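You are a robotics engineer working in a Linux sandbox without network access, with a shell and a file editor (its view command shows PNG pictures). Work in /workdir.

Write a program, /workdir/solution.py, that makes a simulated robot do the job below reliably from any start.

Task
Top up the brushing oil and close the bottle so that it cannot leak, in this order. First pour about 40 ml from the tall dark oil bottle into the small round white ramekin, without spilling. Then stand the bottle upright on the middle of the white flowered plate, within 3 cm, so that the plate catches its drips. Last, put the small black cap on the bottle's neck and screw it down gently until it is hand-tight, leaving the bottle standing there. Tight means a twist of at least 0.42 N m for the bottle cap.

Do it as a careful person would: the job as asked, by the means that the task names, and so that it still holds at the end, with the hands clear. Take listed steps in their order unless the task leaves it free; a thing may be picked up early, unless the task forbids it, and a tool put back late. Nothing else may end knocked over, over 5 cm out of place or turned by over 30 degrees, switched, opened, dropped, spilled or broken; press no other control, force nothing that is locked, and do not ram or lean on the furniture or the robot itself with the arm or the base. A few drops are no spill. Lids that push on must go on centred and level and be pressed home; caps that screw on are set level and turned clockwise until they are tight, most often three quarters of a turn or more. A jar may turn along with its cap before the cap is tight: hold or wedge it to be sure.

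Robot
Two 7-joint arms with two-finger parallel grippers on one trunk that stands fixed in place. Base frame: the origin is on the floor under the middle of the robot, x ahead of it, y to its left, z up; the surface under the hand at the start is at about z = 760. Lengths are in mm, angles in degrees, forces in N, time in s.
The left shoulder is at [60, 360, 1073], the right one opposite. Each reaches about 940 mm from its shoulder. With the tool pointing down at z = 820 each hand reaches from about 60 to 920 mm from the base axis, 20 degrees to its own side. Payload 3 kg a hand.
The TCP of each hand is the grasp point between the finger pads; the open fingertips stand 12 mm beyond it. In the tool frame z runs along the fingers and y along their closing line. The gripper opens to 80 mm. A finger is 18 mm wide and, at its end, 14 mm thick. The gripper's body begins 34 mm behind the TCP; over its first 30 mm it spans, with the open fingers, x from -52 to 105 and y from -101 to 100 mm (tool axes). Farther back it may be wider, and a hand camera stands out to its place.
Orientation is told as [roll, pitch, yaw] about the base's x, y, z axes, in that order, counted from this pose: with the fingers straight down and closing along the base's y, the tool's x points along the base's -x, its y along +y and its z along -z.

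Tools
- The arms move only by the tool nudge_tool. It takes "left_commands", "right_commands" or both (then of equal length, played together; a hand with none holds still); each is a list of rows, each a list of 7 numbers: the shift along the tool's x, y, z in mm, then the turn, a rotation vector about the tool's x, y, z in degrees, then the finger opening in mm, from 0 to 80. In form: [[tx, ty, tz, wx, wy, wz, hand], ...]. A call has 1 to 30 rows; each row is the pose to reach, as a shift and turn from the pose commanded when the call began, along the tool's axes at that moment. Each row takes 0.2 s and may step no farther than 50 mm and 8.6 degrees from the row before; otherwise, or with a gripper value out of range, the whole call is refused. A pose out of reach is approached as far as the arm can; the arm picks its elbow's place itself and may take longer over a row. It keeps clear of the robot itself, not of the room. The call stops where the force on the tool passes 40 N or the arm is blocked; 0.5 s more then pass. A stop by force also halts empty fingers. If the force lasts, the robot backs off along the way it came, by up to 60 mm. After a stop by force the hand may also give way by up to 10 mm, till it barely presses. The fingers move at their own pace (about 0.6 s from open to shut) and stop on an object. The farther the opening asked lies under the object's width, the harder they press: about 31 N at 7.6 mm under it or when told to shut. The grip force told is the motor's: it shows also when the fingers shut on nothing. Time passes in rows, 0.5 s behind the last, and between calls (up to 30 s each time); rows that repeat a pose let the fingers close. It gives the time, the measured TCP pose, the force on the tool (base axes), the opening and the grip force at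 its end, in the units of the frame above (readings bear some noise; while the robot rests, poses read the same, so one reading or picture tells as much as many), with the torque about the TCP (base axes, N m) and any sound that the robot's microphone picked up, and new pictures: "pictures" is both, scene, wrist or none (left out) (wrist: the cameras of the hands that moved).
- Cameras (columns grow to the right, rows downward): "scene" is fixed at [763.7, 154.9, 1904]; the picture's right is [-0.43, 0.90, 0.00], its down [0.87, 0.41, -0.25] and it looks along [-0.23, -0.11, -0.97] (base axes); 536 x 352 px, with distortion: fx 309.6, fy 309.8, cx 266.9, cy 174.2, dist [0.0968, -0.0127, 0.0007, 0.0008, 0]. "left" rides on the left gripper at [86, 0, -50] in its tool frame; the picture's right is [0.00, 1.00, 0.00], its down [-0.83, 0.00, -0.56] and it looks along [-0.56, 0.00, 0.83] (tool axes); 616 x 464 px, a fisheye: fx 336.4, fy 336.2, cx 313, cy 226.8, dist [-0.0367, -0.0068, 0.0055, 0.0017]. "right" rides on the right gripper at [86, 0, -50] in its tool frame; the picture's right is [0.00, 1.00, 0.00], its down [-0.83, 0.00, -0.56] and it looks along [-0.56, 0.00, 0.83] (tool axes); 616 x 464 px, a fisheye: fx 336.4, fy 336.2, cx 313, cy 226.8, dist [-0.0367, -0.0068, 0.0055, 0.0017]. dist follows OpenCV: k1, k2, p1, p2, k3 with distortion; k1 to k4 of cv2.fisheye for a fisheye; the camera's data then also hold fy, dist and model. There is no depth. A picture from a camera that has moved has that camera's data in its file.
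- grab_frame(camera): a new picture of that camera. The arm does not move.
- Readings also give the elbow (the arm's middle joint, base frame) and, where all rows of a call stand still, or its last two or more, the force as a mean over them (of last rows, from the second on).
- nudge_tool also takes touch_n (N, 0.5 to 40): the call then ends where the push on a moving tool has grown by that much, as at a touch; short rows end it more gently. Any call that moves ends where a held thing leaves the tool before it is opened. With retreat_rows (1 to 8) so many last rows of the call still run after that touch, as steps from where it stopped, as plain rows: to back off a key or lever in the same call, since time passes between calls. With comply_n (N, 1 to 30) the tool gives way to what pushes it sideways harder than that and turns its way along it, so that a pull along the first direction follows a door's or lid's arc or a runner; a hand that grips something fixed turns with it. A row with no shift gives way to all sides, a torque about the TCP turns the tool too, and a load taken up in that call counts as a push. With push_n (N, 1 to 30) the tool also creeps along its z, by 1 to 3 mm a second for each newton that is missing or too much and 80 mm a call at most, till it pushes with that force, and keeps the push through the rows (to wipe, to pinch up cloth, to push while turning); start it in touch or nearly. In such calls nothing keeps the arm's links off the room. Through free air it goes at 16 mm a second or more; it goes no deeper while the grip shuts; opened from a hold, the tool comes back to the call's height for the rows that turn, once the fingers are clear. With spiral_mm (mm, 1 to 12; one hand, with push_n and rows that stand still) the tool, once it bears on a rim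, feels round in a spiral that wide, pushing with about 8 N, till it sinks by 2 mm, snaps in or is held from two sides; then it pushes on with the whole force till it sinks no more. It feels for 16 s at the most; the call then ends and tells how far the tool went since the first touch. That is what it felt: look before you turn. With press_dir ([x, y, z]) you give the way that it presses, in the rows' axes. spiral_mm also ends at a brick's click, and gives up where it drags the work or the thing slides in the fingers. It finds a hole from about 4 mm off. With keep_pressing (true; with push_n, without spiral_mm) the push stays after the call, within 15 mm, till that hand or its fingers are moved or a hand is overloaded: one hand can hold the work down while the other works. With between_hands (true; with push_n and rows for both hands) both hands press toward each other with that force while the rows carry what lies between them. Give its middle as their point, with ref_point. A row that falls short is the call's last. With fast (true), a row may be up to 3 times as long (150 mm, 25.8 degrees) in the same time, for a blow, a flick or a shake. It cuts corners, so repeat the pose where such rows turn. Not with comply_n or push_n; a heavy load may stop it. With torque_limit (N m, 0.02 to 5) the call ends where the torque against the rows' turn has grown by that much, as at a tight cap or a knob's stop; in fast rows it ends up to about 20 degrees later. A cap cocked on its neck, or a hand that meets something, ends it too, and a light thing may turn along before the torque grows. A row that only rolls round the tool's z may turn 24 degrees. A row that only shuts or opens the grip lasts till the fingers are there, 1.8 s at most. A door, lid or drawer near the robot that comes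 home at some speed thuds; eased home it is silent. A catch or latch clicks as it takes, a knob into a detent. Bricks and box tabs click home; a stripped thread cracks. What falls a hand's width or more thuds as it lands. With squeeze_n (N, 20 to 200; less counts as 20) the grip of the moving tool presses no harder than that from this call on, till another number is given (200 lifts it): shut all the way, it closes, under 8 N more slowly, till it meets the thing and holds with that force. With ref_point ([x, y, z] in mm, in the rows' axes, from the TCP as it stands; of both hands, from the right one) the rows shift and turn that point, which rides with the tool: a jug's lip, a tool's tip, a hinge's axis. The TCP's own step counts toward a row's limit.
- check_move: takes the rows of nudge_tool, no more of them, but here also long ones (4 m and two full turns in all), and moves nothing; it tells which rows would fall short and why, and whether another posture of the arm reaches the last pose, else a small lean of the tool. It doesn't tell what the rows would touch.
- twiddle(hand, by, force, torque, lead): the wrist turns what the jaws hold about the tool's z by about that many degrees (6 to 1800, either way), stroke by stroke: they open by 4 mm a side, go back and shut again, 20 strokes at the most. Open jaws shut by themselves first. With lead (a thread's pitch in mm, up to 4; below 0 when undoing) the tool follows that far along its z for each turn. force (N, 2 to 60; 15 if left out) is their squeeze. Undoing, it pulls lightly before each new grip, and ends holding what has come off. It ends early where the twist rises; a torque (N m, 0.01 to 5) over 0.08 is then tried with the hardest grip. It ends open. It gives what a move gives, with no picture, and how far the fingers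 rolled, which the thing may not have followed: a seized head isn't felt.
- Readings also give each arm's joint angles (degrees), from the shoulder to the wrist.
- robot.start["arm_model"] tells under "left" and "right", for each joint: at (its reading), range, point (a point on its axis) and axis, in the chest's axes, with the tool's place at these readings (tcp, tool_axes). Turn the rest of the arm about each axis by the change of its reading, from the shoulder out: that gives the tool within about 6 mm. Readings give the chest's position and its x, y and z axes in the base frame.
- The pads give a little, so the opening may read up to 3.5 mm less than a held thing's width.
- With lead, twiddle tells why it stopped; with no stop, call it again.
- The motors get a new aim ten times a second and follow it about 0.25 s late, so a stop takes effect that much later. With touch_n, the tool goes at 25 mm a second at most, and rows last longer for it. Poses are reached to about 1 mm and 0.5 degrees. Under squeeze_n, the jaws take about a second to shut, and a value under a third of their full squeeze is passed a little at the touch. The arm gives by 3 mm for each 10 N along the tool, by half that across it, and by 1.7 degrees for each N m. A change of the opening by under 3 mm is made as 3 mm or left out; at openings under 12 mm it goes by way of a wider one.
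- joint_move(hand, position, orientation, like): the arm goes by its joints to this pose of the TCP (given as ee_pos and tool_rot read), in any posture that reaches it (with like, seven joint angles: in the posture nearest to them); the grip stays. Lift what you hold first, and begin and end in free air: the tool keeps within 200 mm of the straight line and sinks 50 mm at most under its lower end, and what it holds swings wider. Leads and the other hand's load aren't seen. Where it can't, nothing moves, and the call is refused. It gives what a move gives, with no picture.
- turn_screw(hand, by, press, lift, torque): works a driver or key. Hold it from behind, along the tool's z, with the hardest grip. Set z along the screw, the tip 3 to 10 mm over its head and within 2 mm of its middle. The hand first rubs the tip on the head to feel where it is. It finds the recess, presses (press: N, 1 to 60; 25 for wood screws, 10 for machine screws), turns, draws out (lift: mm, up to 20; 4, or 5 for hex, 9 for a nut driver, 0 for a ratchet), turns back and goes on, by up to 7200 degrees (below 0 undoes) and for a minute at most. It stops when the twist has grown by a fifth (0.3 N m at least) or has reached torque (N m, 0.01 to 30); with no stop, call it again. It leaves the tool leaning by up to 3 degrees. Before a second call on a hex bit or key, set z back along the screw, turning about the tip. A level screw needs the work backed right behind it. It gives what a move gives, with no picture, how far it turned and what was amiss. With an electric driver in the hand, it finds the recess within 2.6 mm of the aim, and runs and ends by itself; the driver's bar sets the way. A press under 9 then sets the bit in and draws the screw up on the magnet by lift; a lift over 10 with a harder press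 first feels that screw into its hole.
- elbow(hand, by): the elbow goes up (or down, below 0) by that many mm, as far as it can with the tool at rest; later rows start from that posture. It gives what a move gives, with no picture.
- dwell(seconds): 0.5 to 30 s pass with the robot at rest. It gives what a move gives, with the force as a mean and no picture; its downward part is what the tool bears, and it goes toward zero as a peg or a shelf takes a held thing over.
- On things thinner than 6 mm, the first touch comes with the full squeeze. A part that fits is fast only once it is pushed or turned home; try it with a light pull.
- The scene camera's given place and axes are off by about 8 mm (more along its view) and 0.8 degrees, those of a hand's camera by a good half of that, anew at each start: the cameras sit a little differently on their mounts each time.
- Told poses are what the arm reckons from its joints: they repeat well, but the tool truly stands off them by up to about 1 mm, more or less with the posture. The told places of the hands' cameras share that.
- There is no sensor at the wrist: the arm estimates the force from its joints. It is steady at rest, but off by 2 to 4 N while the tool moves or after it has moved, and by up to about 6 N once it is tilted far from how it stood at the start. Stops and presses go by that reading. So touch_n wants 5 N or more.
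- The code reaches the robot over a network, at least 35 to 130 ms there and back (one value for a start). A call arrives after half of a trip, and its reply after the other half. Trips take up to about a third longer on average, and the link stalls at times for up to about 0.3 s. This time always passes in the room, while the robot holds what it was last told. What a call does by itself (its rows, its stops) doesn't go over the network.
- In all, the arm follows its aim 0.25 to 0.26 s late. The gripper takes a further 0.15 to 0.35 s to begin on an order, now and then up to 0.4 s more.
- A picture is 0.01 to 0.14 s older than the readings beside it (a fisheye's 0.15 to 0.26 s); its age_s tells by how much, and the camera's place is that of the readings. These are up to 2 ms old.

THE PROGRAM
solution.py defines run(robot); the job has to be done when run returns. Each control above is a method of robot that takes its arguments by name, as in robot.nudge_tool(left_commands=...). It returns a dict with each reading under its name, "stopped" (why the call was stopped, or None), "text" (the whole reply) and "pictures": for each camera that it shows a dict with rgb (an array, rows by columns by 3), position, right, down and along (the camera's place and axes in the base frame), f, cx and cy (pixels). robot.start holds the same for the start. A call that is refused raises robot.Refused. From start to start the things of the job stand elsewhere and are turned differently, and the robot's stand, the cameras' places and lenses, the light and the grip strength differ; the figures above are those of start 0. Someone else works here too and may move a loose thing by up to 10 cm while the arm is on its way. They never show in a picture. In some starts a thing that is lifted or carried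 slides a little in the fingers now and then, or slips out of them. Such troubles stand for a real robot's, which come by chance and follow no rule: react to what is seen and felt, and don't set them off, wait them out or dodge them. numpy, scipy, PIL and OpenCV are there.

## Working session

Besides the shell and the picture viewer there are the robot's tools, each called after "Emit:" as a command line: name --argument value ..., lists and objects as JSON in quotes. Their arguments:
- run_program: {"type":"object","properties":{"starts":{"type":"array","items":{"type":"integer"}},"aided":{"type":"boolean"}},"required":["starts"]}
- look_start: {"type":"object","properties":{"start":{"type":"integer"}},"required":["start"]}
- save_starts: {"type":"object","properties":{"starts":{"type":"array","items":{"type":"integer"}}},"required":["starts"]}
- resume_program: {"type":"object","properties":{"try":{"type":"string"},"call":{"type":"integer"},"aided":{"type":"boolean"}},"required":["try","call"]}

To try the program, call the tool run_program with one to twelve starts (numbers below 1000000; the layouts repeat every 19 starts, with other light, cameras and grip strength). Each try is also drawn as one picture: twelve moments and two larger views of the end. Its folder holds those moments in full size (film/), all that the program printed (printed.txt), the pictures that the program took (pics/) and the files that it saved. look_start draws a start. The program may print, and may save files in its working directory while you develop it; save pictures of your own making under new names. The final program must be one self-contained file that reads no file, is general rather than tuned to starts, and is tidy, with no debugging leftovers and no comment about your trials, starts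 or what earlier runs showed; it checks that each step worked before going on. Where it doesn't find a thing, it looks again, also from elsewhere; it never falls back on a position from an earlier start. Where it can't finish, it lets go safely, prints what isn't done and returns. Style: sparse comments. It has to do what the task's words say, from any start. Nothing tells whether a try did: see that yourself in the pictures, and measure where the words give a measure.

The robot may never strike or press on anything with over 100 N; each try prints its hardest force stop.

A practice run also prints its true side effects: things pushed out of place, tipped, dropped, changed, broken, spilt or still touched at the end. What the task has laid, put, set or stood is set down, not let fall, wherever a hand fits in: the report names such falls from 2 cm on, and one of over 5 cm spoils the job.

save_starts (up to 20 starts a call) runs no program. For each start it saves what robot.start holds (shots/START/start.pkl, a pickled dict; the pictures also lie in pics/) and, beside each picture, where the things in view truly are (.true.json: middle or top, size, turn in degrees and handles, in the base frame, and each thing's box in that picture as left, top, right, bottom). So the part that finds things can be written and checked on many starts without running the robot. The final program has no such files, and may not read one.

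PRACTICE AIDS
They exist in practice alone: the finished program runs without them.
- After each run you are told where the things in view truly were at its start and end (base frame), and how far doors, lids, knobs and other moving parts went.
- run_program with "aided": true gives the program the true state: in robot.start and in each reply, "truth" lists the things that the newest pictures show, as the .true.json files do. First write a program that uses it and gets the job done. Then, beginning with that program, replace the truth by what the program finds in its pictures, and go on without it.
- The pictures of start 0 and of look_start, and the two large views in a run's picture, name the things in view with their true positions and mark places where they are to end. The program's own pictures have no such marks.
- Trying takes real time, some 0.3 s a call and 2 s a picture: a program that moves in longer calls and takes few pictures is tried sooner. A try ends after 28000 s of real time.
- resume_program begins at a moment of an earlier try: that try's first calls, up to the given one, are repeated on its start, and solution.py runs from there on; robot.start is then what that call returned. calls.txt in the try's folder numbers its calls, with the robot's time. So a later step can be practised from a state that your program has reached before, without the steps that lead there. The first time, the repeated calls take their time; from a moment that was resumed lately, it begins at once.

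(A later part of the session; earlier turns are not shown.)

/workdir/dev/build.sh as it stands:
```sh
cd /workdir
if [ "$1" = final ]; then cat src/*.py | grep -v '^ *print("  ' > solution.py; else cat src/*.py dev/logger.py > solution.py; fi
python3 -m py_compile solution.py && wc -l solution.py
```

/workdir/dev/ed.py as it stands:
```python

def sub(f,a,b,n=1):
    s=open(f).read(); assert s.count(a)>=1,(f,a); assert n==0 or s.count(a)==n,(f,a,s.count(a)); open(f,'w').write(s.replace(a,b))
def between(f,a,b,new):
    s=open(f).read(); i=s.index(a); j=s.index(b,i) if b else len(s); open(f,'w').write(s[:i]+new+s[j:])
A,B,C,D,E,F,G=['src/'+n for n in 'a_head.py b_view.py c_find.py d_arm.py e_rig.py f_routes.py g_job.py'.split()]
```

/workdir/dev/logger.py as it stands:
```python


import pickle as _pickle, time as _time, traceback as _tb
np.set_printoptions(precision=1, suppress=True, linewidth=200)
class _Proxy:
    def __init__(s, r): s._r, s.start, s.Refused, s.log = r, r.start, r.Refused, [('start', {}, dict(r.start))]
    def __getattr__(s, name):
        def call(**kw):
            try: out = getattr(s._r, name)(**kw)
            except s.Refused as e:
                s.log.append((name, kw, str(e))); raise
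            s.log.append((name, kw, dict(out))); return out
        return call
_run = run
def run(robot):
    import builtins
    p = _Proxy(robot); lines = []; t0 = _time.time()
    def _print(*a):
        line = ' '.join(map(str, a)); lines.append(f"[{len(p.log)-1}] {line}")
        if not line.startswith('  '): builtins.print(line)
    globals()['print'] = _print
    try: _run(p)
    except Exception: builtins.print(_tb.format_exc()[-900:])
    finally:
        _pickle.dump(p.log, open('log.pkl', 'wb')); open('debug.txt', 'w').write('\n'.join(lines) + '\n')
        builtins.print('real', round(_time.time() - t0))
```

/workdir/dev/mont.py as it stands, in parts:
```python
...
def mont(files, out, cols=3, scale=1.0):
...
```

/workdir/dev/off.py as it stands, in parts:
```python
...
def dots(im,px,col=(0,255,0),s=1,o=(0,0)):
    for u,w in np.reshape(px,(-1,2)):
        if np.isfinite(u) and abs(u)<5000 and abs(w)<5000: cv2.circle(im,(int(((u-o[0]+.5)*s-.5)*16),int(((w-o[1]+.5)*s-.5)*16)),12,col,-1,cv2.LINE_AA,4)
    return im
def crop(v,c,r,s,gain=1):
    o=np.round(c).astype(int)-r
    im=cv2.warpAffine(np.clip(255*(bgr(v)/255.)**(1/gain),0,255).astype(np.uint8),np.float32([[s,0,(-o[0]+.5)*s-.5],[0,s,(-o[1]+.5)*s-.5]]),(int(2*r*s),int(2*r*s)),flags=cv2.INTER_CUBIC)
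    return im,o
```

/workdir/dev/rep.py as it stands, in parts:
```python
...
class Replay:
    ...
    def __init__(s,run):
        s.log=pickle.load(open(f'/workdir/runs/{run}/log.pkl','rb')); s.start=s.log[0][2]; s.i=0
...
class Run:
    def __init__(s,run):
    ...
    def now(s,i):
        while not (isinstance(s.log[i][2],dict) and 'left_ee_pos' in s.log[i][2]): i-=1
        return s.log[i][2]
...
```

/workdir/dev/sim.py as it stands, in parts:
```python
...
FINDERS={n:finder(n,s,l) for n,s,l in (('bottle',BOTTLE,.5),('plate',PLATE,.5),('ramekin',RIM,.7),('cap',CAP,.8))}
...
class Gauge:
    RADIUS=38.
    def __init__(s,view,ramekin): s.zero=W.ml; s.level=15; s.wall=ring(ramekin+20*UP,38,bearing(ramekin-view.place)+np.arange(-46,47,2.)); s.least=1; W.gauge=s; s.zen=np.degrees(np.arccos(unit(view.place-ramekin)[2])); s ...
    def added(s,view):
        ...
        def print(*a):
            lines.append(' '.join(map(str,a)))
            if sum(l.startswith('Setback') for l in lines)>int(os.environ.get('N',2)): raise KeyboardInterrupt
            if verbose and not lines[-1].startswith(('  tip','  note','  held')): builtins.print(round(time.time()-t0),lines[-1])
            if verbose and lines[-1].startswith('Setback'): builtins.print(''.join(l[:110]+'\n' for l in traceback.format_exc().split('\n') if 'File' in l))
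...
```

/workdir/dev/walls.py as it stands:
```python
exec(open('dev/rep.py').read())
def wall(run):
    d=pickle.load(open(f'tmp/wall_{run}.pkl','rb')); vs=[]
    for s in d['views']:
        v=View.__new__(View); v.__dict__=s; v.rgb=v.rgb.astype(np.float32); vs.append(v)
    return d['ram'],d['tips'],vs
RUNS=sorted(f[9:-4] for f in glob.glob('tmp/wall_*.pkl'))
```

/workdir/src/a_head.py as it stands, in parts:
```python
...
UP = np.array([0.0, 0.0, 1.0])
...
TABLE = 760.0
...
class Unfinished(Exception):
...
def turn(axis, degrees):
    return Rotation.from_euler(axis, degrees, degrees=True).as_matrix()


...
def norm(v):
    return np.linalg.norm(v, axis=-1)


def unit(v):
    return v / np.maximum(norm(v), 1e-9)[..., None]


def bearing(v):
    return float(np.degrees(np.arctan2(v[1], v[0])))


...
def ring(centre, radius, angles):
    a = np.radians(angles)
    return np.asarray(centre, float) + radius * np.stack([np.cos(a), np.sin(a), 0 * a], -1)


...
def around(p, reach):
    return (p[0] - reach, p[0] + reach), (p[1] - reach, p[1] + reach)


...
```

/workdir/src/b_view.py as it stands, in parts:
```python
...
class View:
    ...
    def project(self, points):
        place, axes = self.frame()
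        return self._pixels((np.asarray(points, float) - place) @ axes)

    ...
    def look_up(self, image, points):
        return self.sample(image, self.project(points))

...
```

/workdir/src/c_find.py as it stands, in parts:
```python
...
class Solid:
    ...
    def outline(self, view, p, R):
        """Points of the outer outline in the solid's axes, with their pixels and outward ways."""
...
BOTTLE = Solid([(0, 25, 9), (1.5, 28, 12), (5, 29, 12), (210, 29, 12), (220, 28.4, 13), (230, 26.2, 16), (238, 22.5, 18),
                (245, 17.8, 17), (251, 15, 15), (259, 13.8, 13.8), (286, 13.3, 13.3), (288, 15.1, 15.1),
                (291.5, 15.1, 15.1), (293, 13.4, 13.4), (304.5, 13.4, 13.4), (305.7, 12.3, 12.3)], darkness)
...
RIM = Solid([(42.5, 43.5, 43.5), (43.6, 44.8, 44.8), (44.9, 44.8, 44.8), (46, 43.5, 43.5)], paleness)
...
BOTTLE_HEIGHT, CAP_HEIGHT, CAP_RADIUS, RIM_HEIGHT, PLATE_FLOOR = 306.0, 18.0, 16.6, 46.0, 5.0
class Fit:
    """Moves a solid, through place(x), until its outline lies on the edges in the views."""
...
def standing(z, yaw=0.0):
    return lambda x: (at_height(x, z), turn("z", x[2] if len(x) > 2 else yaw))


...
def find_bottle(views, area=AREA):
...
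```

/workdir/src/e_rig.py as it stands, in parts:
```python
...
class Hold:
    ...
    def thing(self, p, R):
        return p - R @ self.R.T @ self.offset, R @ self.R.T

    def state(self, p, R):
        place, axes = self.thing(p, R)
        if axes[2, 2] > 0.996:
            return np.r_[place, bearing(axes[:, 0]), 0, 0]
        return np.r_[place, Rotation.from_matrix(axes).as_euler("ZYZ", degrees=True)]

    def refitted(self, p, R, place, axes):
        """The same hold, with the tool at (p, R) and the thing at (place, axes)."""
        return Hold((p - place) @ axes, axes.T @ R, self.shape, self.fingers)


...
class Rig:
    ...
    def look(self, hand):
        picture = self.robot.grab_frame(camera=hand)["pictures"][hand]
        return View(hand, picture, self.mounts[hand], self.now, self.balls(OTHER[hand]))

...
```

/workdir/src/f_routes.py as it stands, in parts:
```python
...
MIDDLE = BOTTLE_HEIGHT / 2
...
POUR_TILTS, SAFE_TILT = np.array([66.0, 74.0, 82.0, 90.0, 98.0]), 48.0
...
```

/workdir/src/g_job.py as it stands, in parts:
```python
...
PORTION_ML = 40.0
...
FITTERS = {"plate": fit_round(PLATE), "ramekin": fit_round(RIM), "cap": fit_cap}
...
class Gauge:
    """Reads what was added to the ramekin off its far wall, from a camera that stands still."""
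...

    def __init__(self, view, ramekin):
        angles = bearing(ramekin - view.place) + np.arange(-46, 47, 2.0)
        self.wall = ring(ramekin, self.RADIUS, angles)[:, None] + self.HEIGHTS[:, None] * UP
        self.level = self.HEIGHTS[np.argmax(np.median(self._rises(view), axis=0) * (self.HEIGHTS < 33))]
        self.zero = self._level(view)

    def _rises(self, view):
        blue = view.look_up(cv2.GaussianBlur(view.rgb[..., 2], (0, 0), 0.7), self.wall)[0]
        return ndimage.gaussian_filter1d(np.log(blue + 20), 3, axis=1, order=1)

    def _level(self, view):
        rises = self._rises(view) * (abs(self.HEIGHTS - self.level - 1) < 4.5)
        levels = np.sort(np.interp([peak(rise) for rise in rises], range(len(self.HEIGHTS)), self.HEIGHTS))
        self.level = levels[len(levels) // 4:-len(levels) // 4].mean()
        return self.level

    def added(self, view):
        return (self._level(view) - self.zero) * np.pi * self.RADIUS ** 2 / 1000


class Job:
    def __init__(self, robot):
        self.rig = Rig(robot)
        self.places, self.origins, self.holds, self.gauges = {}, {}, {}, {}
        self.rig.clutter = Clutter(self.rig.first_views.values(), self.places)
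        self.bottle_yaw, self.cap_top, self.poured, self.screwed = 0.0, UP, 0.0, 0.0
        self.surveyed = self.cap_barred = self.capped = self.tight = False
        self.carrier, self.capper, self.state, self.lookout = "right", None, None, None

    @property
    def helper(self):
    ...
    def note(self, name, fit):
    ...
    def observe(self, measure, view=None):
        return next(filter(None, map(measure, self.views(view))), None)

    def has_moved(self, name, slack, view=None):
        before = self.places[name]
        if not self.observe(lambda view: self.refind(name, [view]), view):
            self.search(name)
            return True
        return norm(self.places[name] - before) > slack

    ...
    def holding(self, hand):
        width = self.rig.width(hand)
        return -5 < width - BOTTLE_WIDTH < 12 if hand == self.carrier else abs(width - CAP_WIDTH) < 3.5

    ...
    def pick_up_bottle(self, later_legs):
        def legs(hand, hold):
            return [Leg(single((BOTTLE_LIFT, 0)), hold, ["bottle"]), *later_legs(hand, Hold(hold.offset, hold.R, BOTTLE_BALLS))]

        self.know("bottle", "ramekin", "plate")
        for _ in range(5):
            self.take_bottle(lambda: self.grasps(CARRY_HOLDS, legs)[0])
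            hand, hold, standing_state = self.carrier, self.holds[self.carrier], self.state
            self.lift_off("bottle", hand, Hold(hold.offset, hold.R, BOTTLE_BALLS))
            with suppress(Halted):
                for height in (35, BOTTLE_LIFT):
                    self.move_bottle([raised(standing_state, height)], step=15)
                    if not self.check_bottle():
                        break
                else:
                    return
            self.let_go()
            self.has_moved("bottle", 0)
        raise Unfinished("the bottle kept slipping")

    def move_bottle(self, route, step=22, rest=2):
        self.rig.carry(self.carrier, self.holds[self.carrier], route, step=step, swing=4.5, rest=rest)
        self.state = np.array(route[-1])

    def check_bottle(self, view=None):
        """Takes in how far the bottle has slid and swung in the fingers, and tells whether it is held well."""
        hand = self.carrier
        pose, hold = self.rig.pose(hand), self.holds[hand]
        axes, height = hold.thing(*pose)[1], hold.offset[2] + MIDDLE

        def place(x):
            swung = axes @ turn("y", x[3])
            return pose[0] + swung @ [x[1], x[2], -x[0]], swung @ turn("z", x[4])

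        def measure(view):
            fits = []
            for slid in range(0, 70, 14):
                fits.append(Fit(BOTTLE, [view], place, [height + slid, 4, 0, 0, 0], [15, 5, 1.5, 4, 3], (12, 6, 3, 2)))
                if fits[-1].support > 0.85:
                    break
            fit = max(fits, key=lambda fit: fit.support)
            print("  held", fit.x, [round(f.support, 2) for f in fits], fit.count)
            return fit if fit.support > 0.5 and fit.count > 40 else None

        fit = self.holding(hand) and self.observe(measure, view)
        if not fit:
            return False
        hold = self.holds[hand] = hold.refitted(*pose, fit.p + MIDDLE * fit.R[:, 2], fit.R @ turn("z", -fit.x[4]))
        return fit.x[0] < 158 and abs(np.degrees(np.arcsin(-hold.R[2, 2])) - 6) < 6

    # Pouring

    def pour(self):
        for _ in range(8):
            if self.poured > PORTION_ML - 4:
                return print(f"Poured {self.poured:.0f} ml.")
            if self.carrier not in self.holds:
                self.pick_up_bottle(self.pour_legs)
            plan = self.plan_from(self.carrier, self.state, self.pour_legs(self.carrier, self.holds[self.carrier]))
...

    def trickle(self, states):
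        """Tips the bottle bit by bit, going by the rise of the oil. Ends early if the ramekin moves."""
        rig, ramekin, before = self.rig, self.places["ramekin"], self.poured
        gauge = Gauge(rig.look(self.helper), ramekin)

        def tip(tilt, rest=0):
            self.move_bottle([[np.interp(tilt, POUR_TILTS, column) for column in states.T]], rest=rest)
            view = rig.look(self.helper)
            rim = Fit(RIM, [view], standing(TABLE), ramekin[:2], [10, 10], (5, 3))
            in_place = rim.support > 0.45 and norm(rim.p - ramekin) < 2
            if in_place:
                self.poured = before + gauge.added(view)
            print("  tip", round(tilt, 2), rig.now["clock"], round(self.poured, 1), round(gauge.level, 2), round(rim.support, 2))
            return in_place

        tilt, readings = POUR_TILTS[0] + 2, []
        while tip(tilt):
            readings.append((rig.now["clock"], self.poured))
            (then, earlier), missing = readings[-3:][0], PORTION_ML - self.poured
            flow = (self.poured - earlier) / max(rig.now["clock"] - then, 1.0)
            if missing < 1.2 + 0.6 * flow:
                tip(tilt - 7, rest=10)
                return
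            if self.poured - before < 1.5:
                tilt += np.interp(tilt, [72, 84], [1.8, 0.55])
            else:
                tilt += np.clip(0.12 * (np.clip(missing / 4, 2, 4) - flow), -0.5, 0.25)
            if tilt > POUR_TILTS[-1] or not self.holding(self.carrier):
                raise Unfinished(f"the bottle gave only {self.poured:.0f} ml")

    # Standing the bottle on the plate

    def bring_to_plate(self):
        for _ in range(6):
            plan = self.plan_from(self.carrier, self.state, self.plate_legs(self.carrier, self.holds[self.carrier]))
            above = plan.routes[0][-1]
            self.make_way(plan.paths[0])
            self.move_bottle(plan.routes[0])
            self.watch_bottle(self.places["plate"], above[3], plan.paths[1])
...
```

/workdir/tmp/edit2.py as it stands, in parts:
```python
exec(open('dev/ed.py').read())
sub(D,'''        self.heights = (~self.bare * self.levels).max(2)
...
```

View /workdir/tmp/a.png

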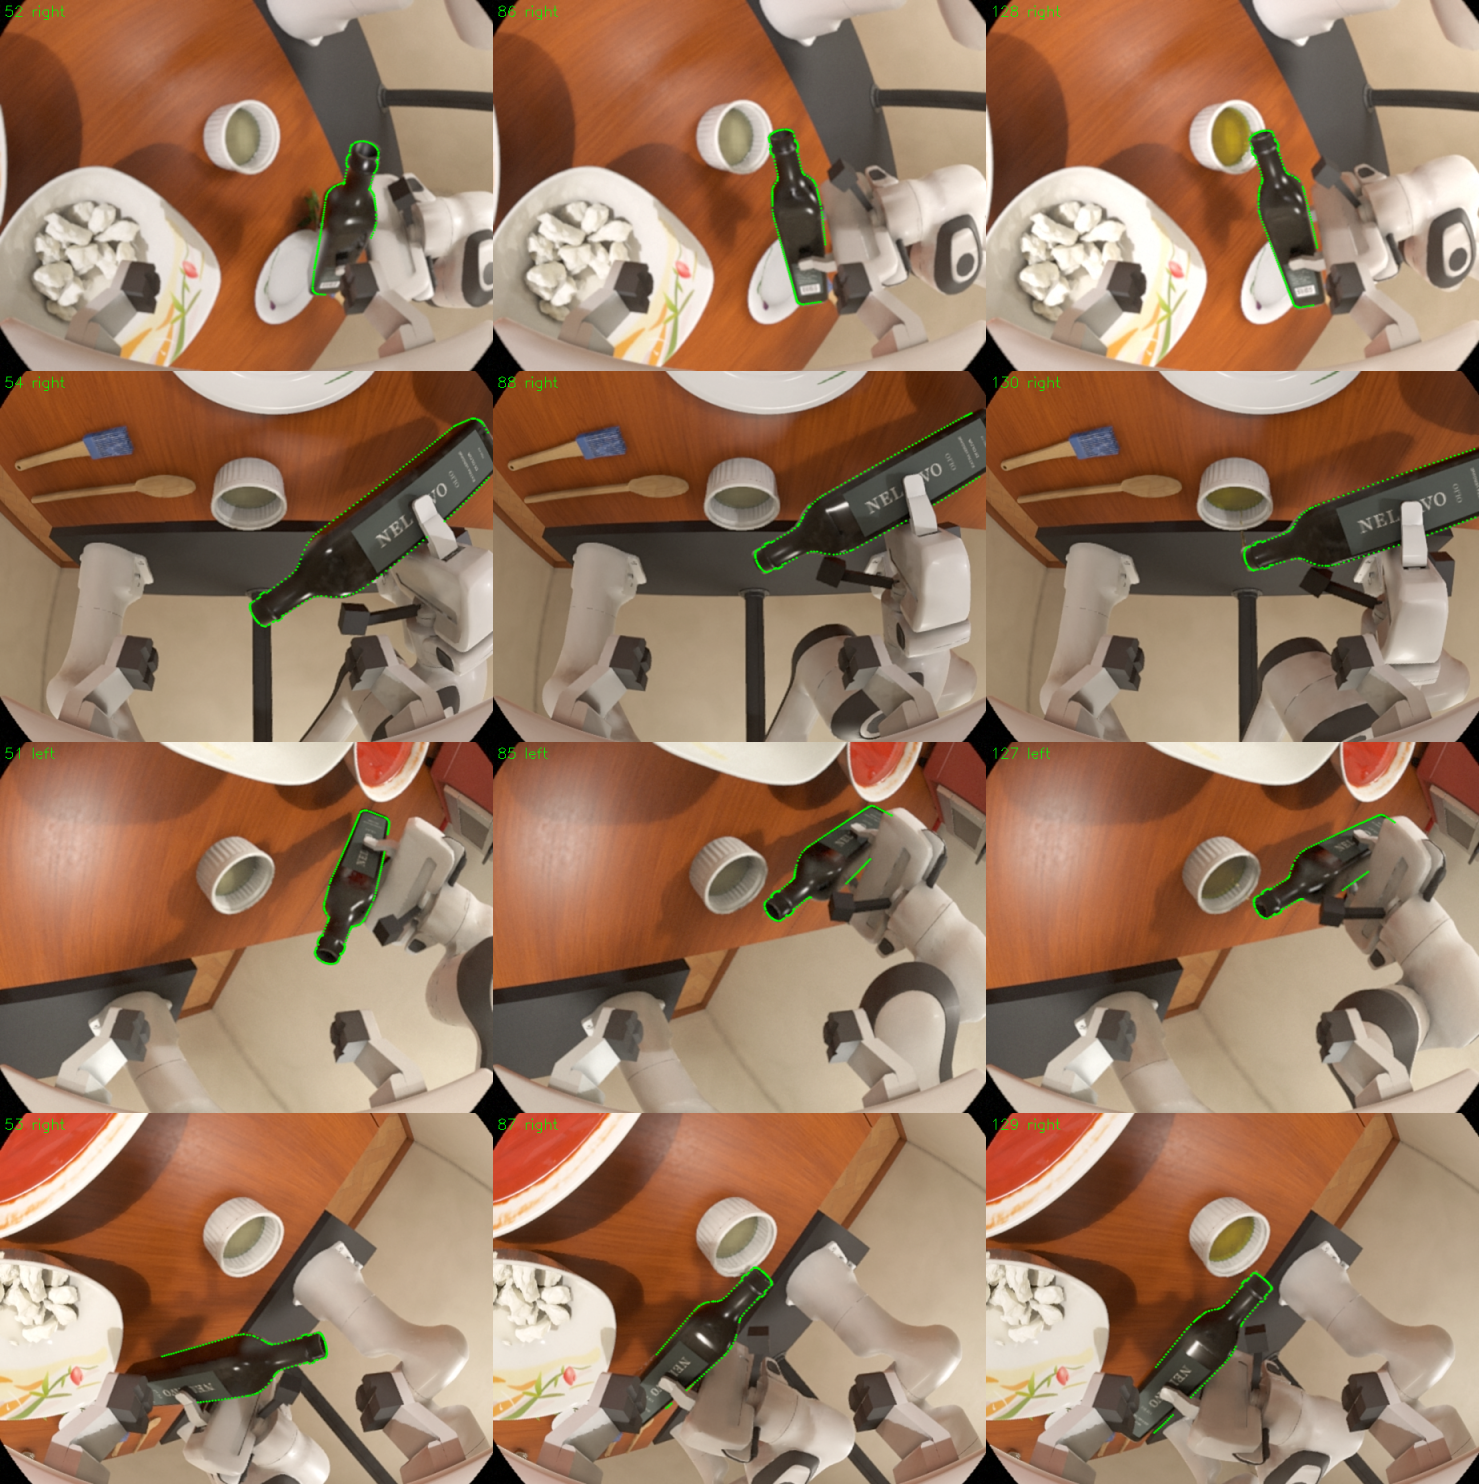

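```bash
cd /workdir && cat > /tmp/p2.py <<'EOF'
exec(open('dev/ed.py').read())
between(G,'    def __init__(self, view, ramekin):','\n\nclass Job:','''    def __init__(self, view, ramekin):
        angles = bearing(ramekin - view.place) + np.arange(-66, 67, 2.0)
        self.wall = ring(ramekin, self.RADIUS, angles)[:, None] + self.HEIGHTS[:, None] * UP
        self.levels = [self.HEIGHTS[np.argmax(np.median(self._rises(view), axis=0) * (self.HEIGHTS < 33))]]

    def _rises(self, view):
        blue = view.look_up(cv2.GaussianBlur(view.rgb[..., 2], (0, 0), 0.7), self.wall)[0]
        return ndimage.gaussian_filter1d(blue, 3, axis=1, order=1)

    def added(self, view):
        """Goes by the strips of wall that look most alike, which leaves out glints, the stream and the bottle."""
        near = abs(self.HEIGHTS - self.levels[-1] - 1.5) < 5.5
        strips = unit(self._rises(view)[:, near])
        typical = np.median(strips, axis=0)
        for left_out in (50, 40):
            likeness = strips @ typical
            typical = strips[likeness >= np.percentile(likeness, left_out)].mean(0)
        self.levels.append(np.average(self.HEIGHTS[near], weights=np.maximum(typical - 0.4 * typical.max(), 1e-9)))
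        return (self.levels[-1] - np.mean(self.levels[1:7])) * np.pi * self.RADIUS ** 2 / 1000
''')
between(G,'    def check_bottle(','    # Pouring','''    def fit_held(self, view, slides=range(0, 70, 14)):
        """Finds how far the bottle has slid and swung in the fingers."""
        pose, hold = self.rig.pose(self.carrier), self.holds[self.carrier]
        axes, height, fits = hold.thing(*pose)[1], hold.offset[2] + MIDDLE, []

        def place(x):
            swung = axes @ turn("y", x[3])
            return pose[0] + swung @ [x[1], x[2], -x[0]], swung @ turn("z", x[4])

        for slid in slides:
            fits.append(Fit(BOTTLE, [view], place, [height + slid, 4, 0, 0, 0], [15, 5, 1.5, 4, 3], (12, 6, 3, 2)))
            if fits[-1].support > 0.85:
                break
        fit = max(fits, key=lambda fit: fit.support + 0.06 * (fit is fits[0]))
        print("  held", fit.x, [round(f.support, 2) for f in fits], fit.count)
        return fit if fit.support > 0.55 and fit.count > 40 else None

    def refit_hold(self, fit):
        hand, middle = self.carrier, fit.p + MIDDLE * fit.R[:, 2]
        self.holds[hand] = self.holds[hand].refitted(*self.rig.pose(hand), middle, fit.R @ turn("z", -fit.x[4]))

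    def check_bottle(self, view=None):
        """Takes in how the bottle sits in the fingers, and tells whether it is held well."""
        fit = self.holding(self.carrier) and self.observe(self.fit_held, view)
        if not fit:
            return False
        self.refit_hold(fit)
        return fit.x[0] < 158 and abs(np.degrees(np.arcsin(-self.holds[self.carrier].R[2, 2])) - 6) < 6

''')
sub(G,'''                self.check_bottle()
                if not self.has_moved("ramekin", 6):
                    self.trickle(states)
''','''                self.check_bottle()
                if not self.has_moved("ramekin", 6):
                    self.trickle(states)
''')
between(G,'    def trickle(','    # Standing the bottle','''    def follow_slide(self, view):
        """Takes in a slide that has moved the bottle's mouth. Gives the bottle's tilt."""
        middle, axes = self.holds[self.carrier].thing(*self.rig.pose(self.carrier))
        fit = self.fit_held(view, [0])
        if fit and fit.support > 0.65 and norm(fit.p + BOTTLE_HEIGHT * fit.R[:, 2] - middle - MIDDLE * axes[:, 2]) > 8:
            self.refit_hold(fit)
            print("  slid")
            return np.degrees(np.arccos(fit.R[2, 2]))
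        return self.state[4]

    def trickle(self, states):
        """Tips the bottle bit by bit, going by the rise of the oil. Ends early if the ramekin moves."""
        rig, ramekin, before = self.rig, self.places["ramekin"], self.poured
        gauge = Gauge(rig.look(self.helper), ramekin)

        def tip(tilt, rest=0):
            self.move_bottle([[np.interp(tilt, POUR_TILTS, column) for column in states.T]], rest=rest)
            view = rig.look(self.helper)
            rim = Fit(RIM, [view], standing(TABLE), ramekin[:2], [10, 10], (5, 3))
            if rim.support < 0.45 or norm(rim.p - ramekin) > 2:
                return None
            self.poured = before + gauge.added(view)
            print("  tip", round(tilt, 2), rig.now["clock"], round(self.poured, 1), round(gauge.levels[-1], 2), round(rim.support, 2))
            return view

        tilt, readings = POUR_TILTS[0] + 2, []
        while view := tip(tilt):
            readings.append((rig.now["clock"], self.poured))
            (then, earlier), missing = readings[-3:][0], PORTION_ML - self.poured
            flow = (self.poured - earlier) / max(rig.now["clock"] - then, 1.0)
            if missing < 0.8 + 0.6 * flow:
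                tip(tilt - 7, rest=10)
                return
            tilt = self.follow_slide(view)
            if self.poured - before < 1.5:
                tilt += np.interp(tilt, [72, 84], [1.8, 0.25 + 0.25 * missing / PORTION_ML])
            else:
                tilt += np.clip(0.1 * (np.clip(missing / 4, 2, 3.5) - flow), -0.5, 0.25)
            if tilt > POUR_TILTS[-1] or len(readings) > 200 or not self.holding(self.carrier):
                raise Unfinished(f"the bottle gave only {self.poured:.0f} ml")

''')
EOF
python3 /tmp/p2.py; sh dev/build.sh; export OMP_NUM_THREADS=1 OPENBLAS_NUM_THREADS=1; grep -B2 'bottle stands' runs/025_start10[56]/debug.txt | grep note | cut -c1-120
cat > dev/t46.py <<'EOF'
exec(open('dev/rep.py').read())
import builtins; print=lambda *a:None
ims=[]
for run,i,p,yaw in eval(sys.argv[1]):
    r=Run(run); v=r.view(i); p=np.array(p,float)
    a=Fit(BOTTLE,[v],standing(765,yaw),p[:2],[20,20]); b=find_bottle([v],around(p,130))
    builtins.print(run,a.x,a.support,b and (b.x,b.support))
    for f in (a,b or a):
        im,o=crop(v,v.project(p+190*UP),135,2.3,1.4); ims.append(dots(im,BOTTLE.outline(v,f.p,f.R)[1],s=2.3,o=o))
mont(ims,'tmp/a.png',2)
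EOF
```

```text
1801 solution.py
runs/025_start105/debug.txt-[149]   note bottle (array([486.6,  26.7]), 0.78, 156)
runs/025_start105/debug.txt-[219]   note bottle (array([487.7,  14.4]), 0.84, 184)
runs/025_start106/debug.txt-[163]   note bottle (array([481.4, -88.2,  49.1]), 0.87, 175)
runs/025_start106/debug.txt-[250]   note bottle (array([491.7, -67.7]), 0.66, 145)
```

```bash
cd /workdir && export OMP_NUM_THREADS=1 OPENBLAS_NUM_THREADS=1; python3 dev/t46.py "[('025_start106',163,(494,-69,765),45),('024_start74',184,(443,-88,765),8)]"
```

```text
025_start106 [491.58 -69.82] 0.700507614213198 (array([481.45, -88.19,  49.21]), 0.8719211822660099)
024_start74 [442.64 -86.88] 0.7263681592039801 (array([436.82, -64.83,  14.84]), 0.6542553191489362)
```

View /workdir/tmp/a.png

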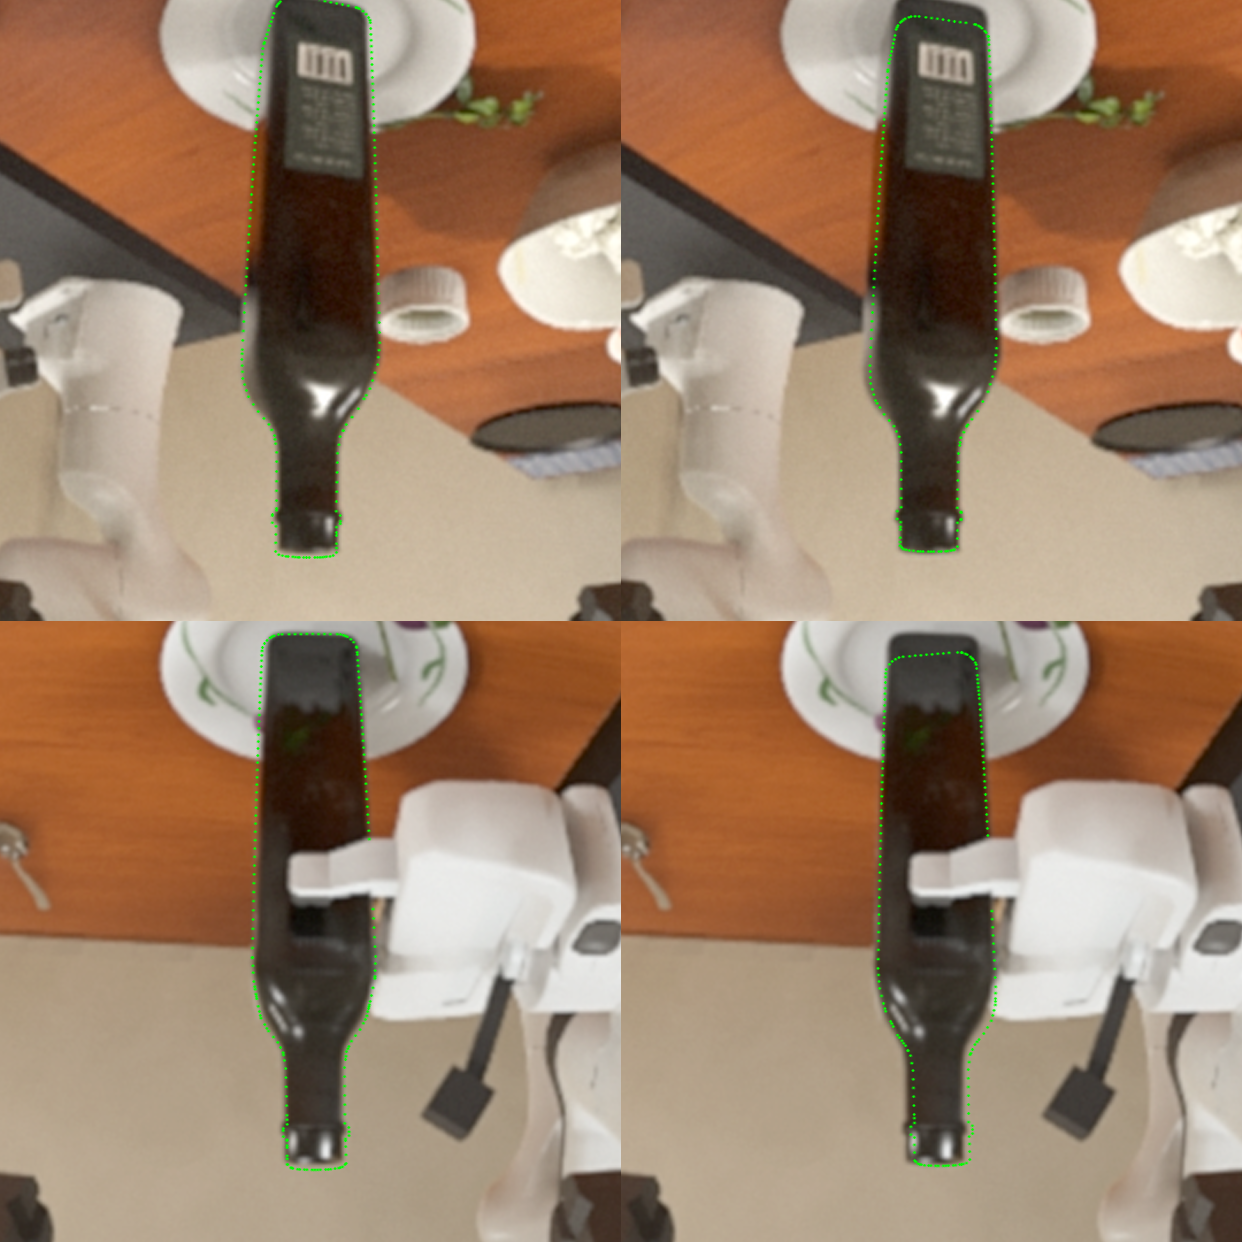

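```bash
cd /workdir && export OMP_NUM_THREADS=1 OPENBLAS_NUM_THREADS=1; cat > /tmp/p3.py <<'EOF'
exec(open('dev/ed.py').read())
between(G,'''        if name == "bottle":
            fit = Fit(BOTTLE, views, standing''','        return self.note(name, fit)\n\n    def search','''        if name == "bottle":
            fit, lead = Fit(BOTTLE, views, standing(p[2], self.bottle_yaw), p[:2], [20, 20]), 0.22
        else:
            fit, lead = FITTERS[name](views, p), 0.1
        if fit.support < 0.75 or fit.count < 25:
            found = FINDERS[name](views, around(p, 130))
            if fit.support < 0.6 or fit.count < 25 or found and found.support > fit.support + lead:
                fit = found
''')
EOF
python3 /tmp/p3.py; sed -i 's/s.level=15;/s.levels=[15];/' dev/sim.py; sh dev/build.sh; cat > dev/t47.py <<'EOF'
exec(open('dev/walls.py').read())
for run in RUNS[::4]:
    ram,tips,vs=wall(run); g=Gauge(vs[0],ram); print(run,' '.join(f'{g.added(v):.0f}' for v in vs))
EOF
python3 dev/t47.py | cut -c1-170 & python3 dev/sim.py 0 3 | cut -c1-200; wait
```

```text
1801 solution.py
019_start13 0 -0 -0 -0 0 -0 -0 0 -0 0 0 -0 -0 -0 0 -0 2 3 8 14 19 22 25 26 27 28 32 36 39 41 41
021_start44 0 0 0 -1 0 1 0 0 0 -0 -0 -0 -0 0 0 1 -0 0 -0 -0 2 7 14 20 23 25 27 28 30 31 34 37 40 40
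024_start59 0 0 -0 0 0 -0 -0 0 -0 0 -0 -0 -0 0 -0 0 -1 0 -0 -0 2 6 10 16 20 24 26 28 31 33 34 36 37 38 39 40 39
024_start65 0 -0 -1 -1 0 0 1 1 1 0 1 1 0 1 0 0 1 1 0 2 5 10 14 19 22 26 29 31 32 33 34 34 35 37 39 41 43 43
024_start71 0 0 1 0 1 -1 1 -0 1 1 0 0 1 -1 -0 -0 -0 -1 1 -0 -0 3 8 12 17 22 26 28 30 31 31 33 35 39 39
025_start100 0 -1 1 0 -1 -0 -1 1 -1 -1 -1 1 -0 -0 0 -1 -0 0 1 -1 0 0 -1 1 5 14 23 31 36 36 37 38 38 39 40 41 42 45 48 51 53 55
025_start104 0 -0 -1 -1 -0 1 -0 -0 -0 -0 -1 -0 0 -0 -0 -0 0 0 1 5 10 15 20 25 25 26 27 28 29 31 35 40 41
025_start108 0 1 -0 -0 -0 0 0 0 1 1 1 0 0 1 0 0 -0 -0 -0 0 4 11 17 22 25 27 29 31 32 34 35 35 36 38 40 42
0 3 34s calls 149 pics 80 gaps [25. 19.] rr gauge 1.00 z36 d354 a-60 h44 Done.
```

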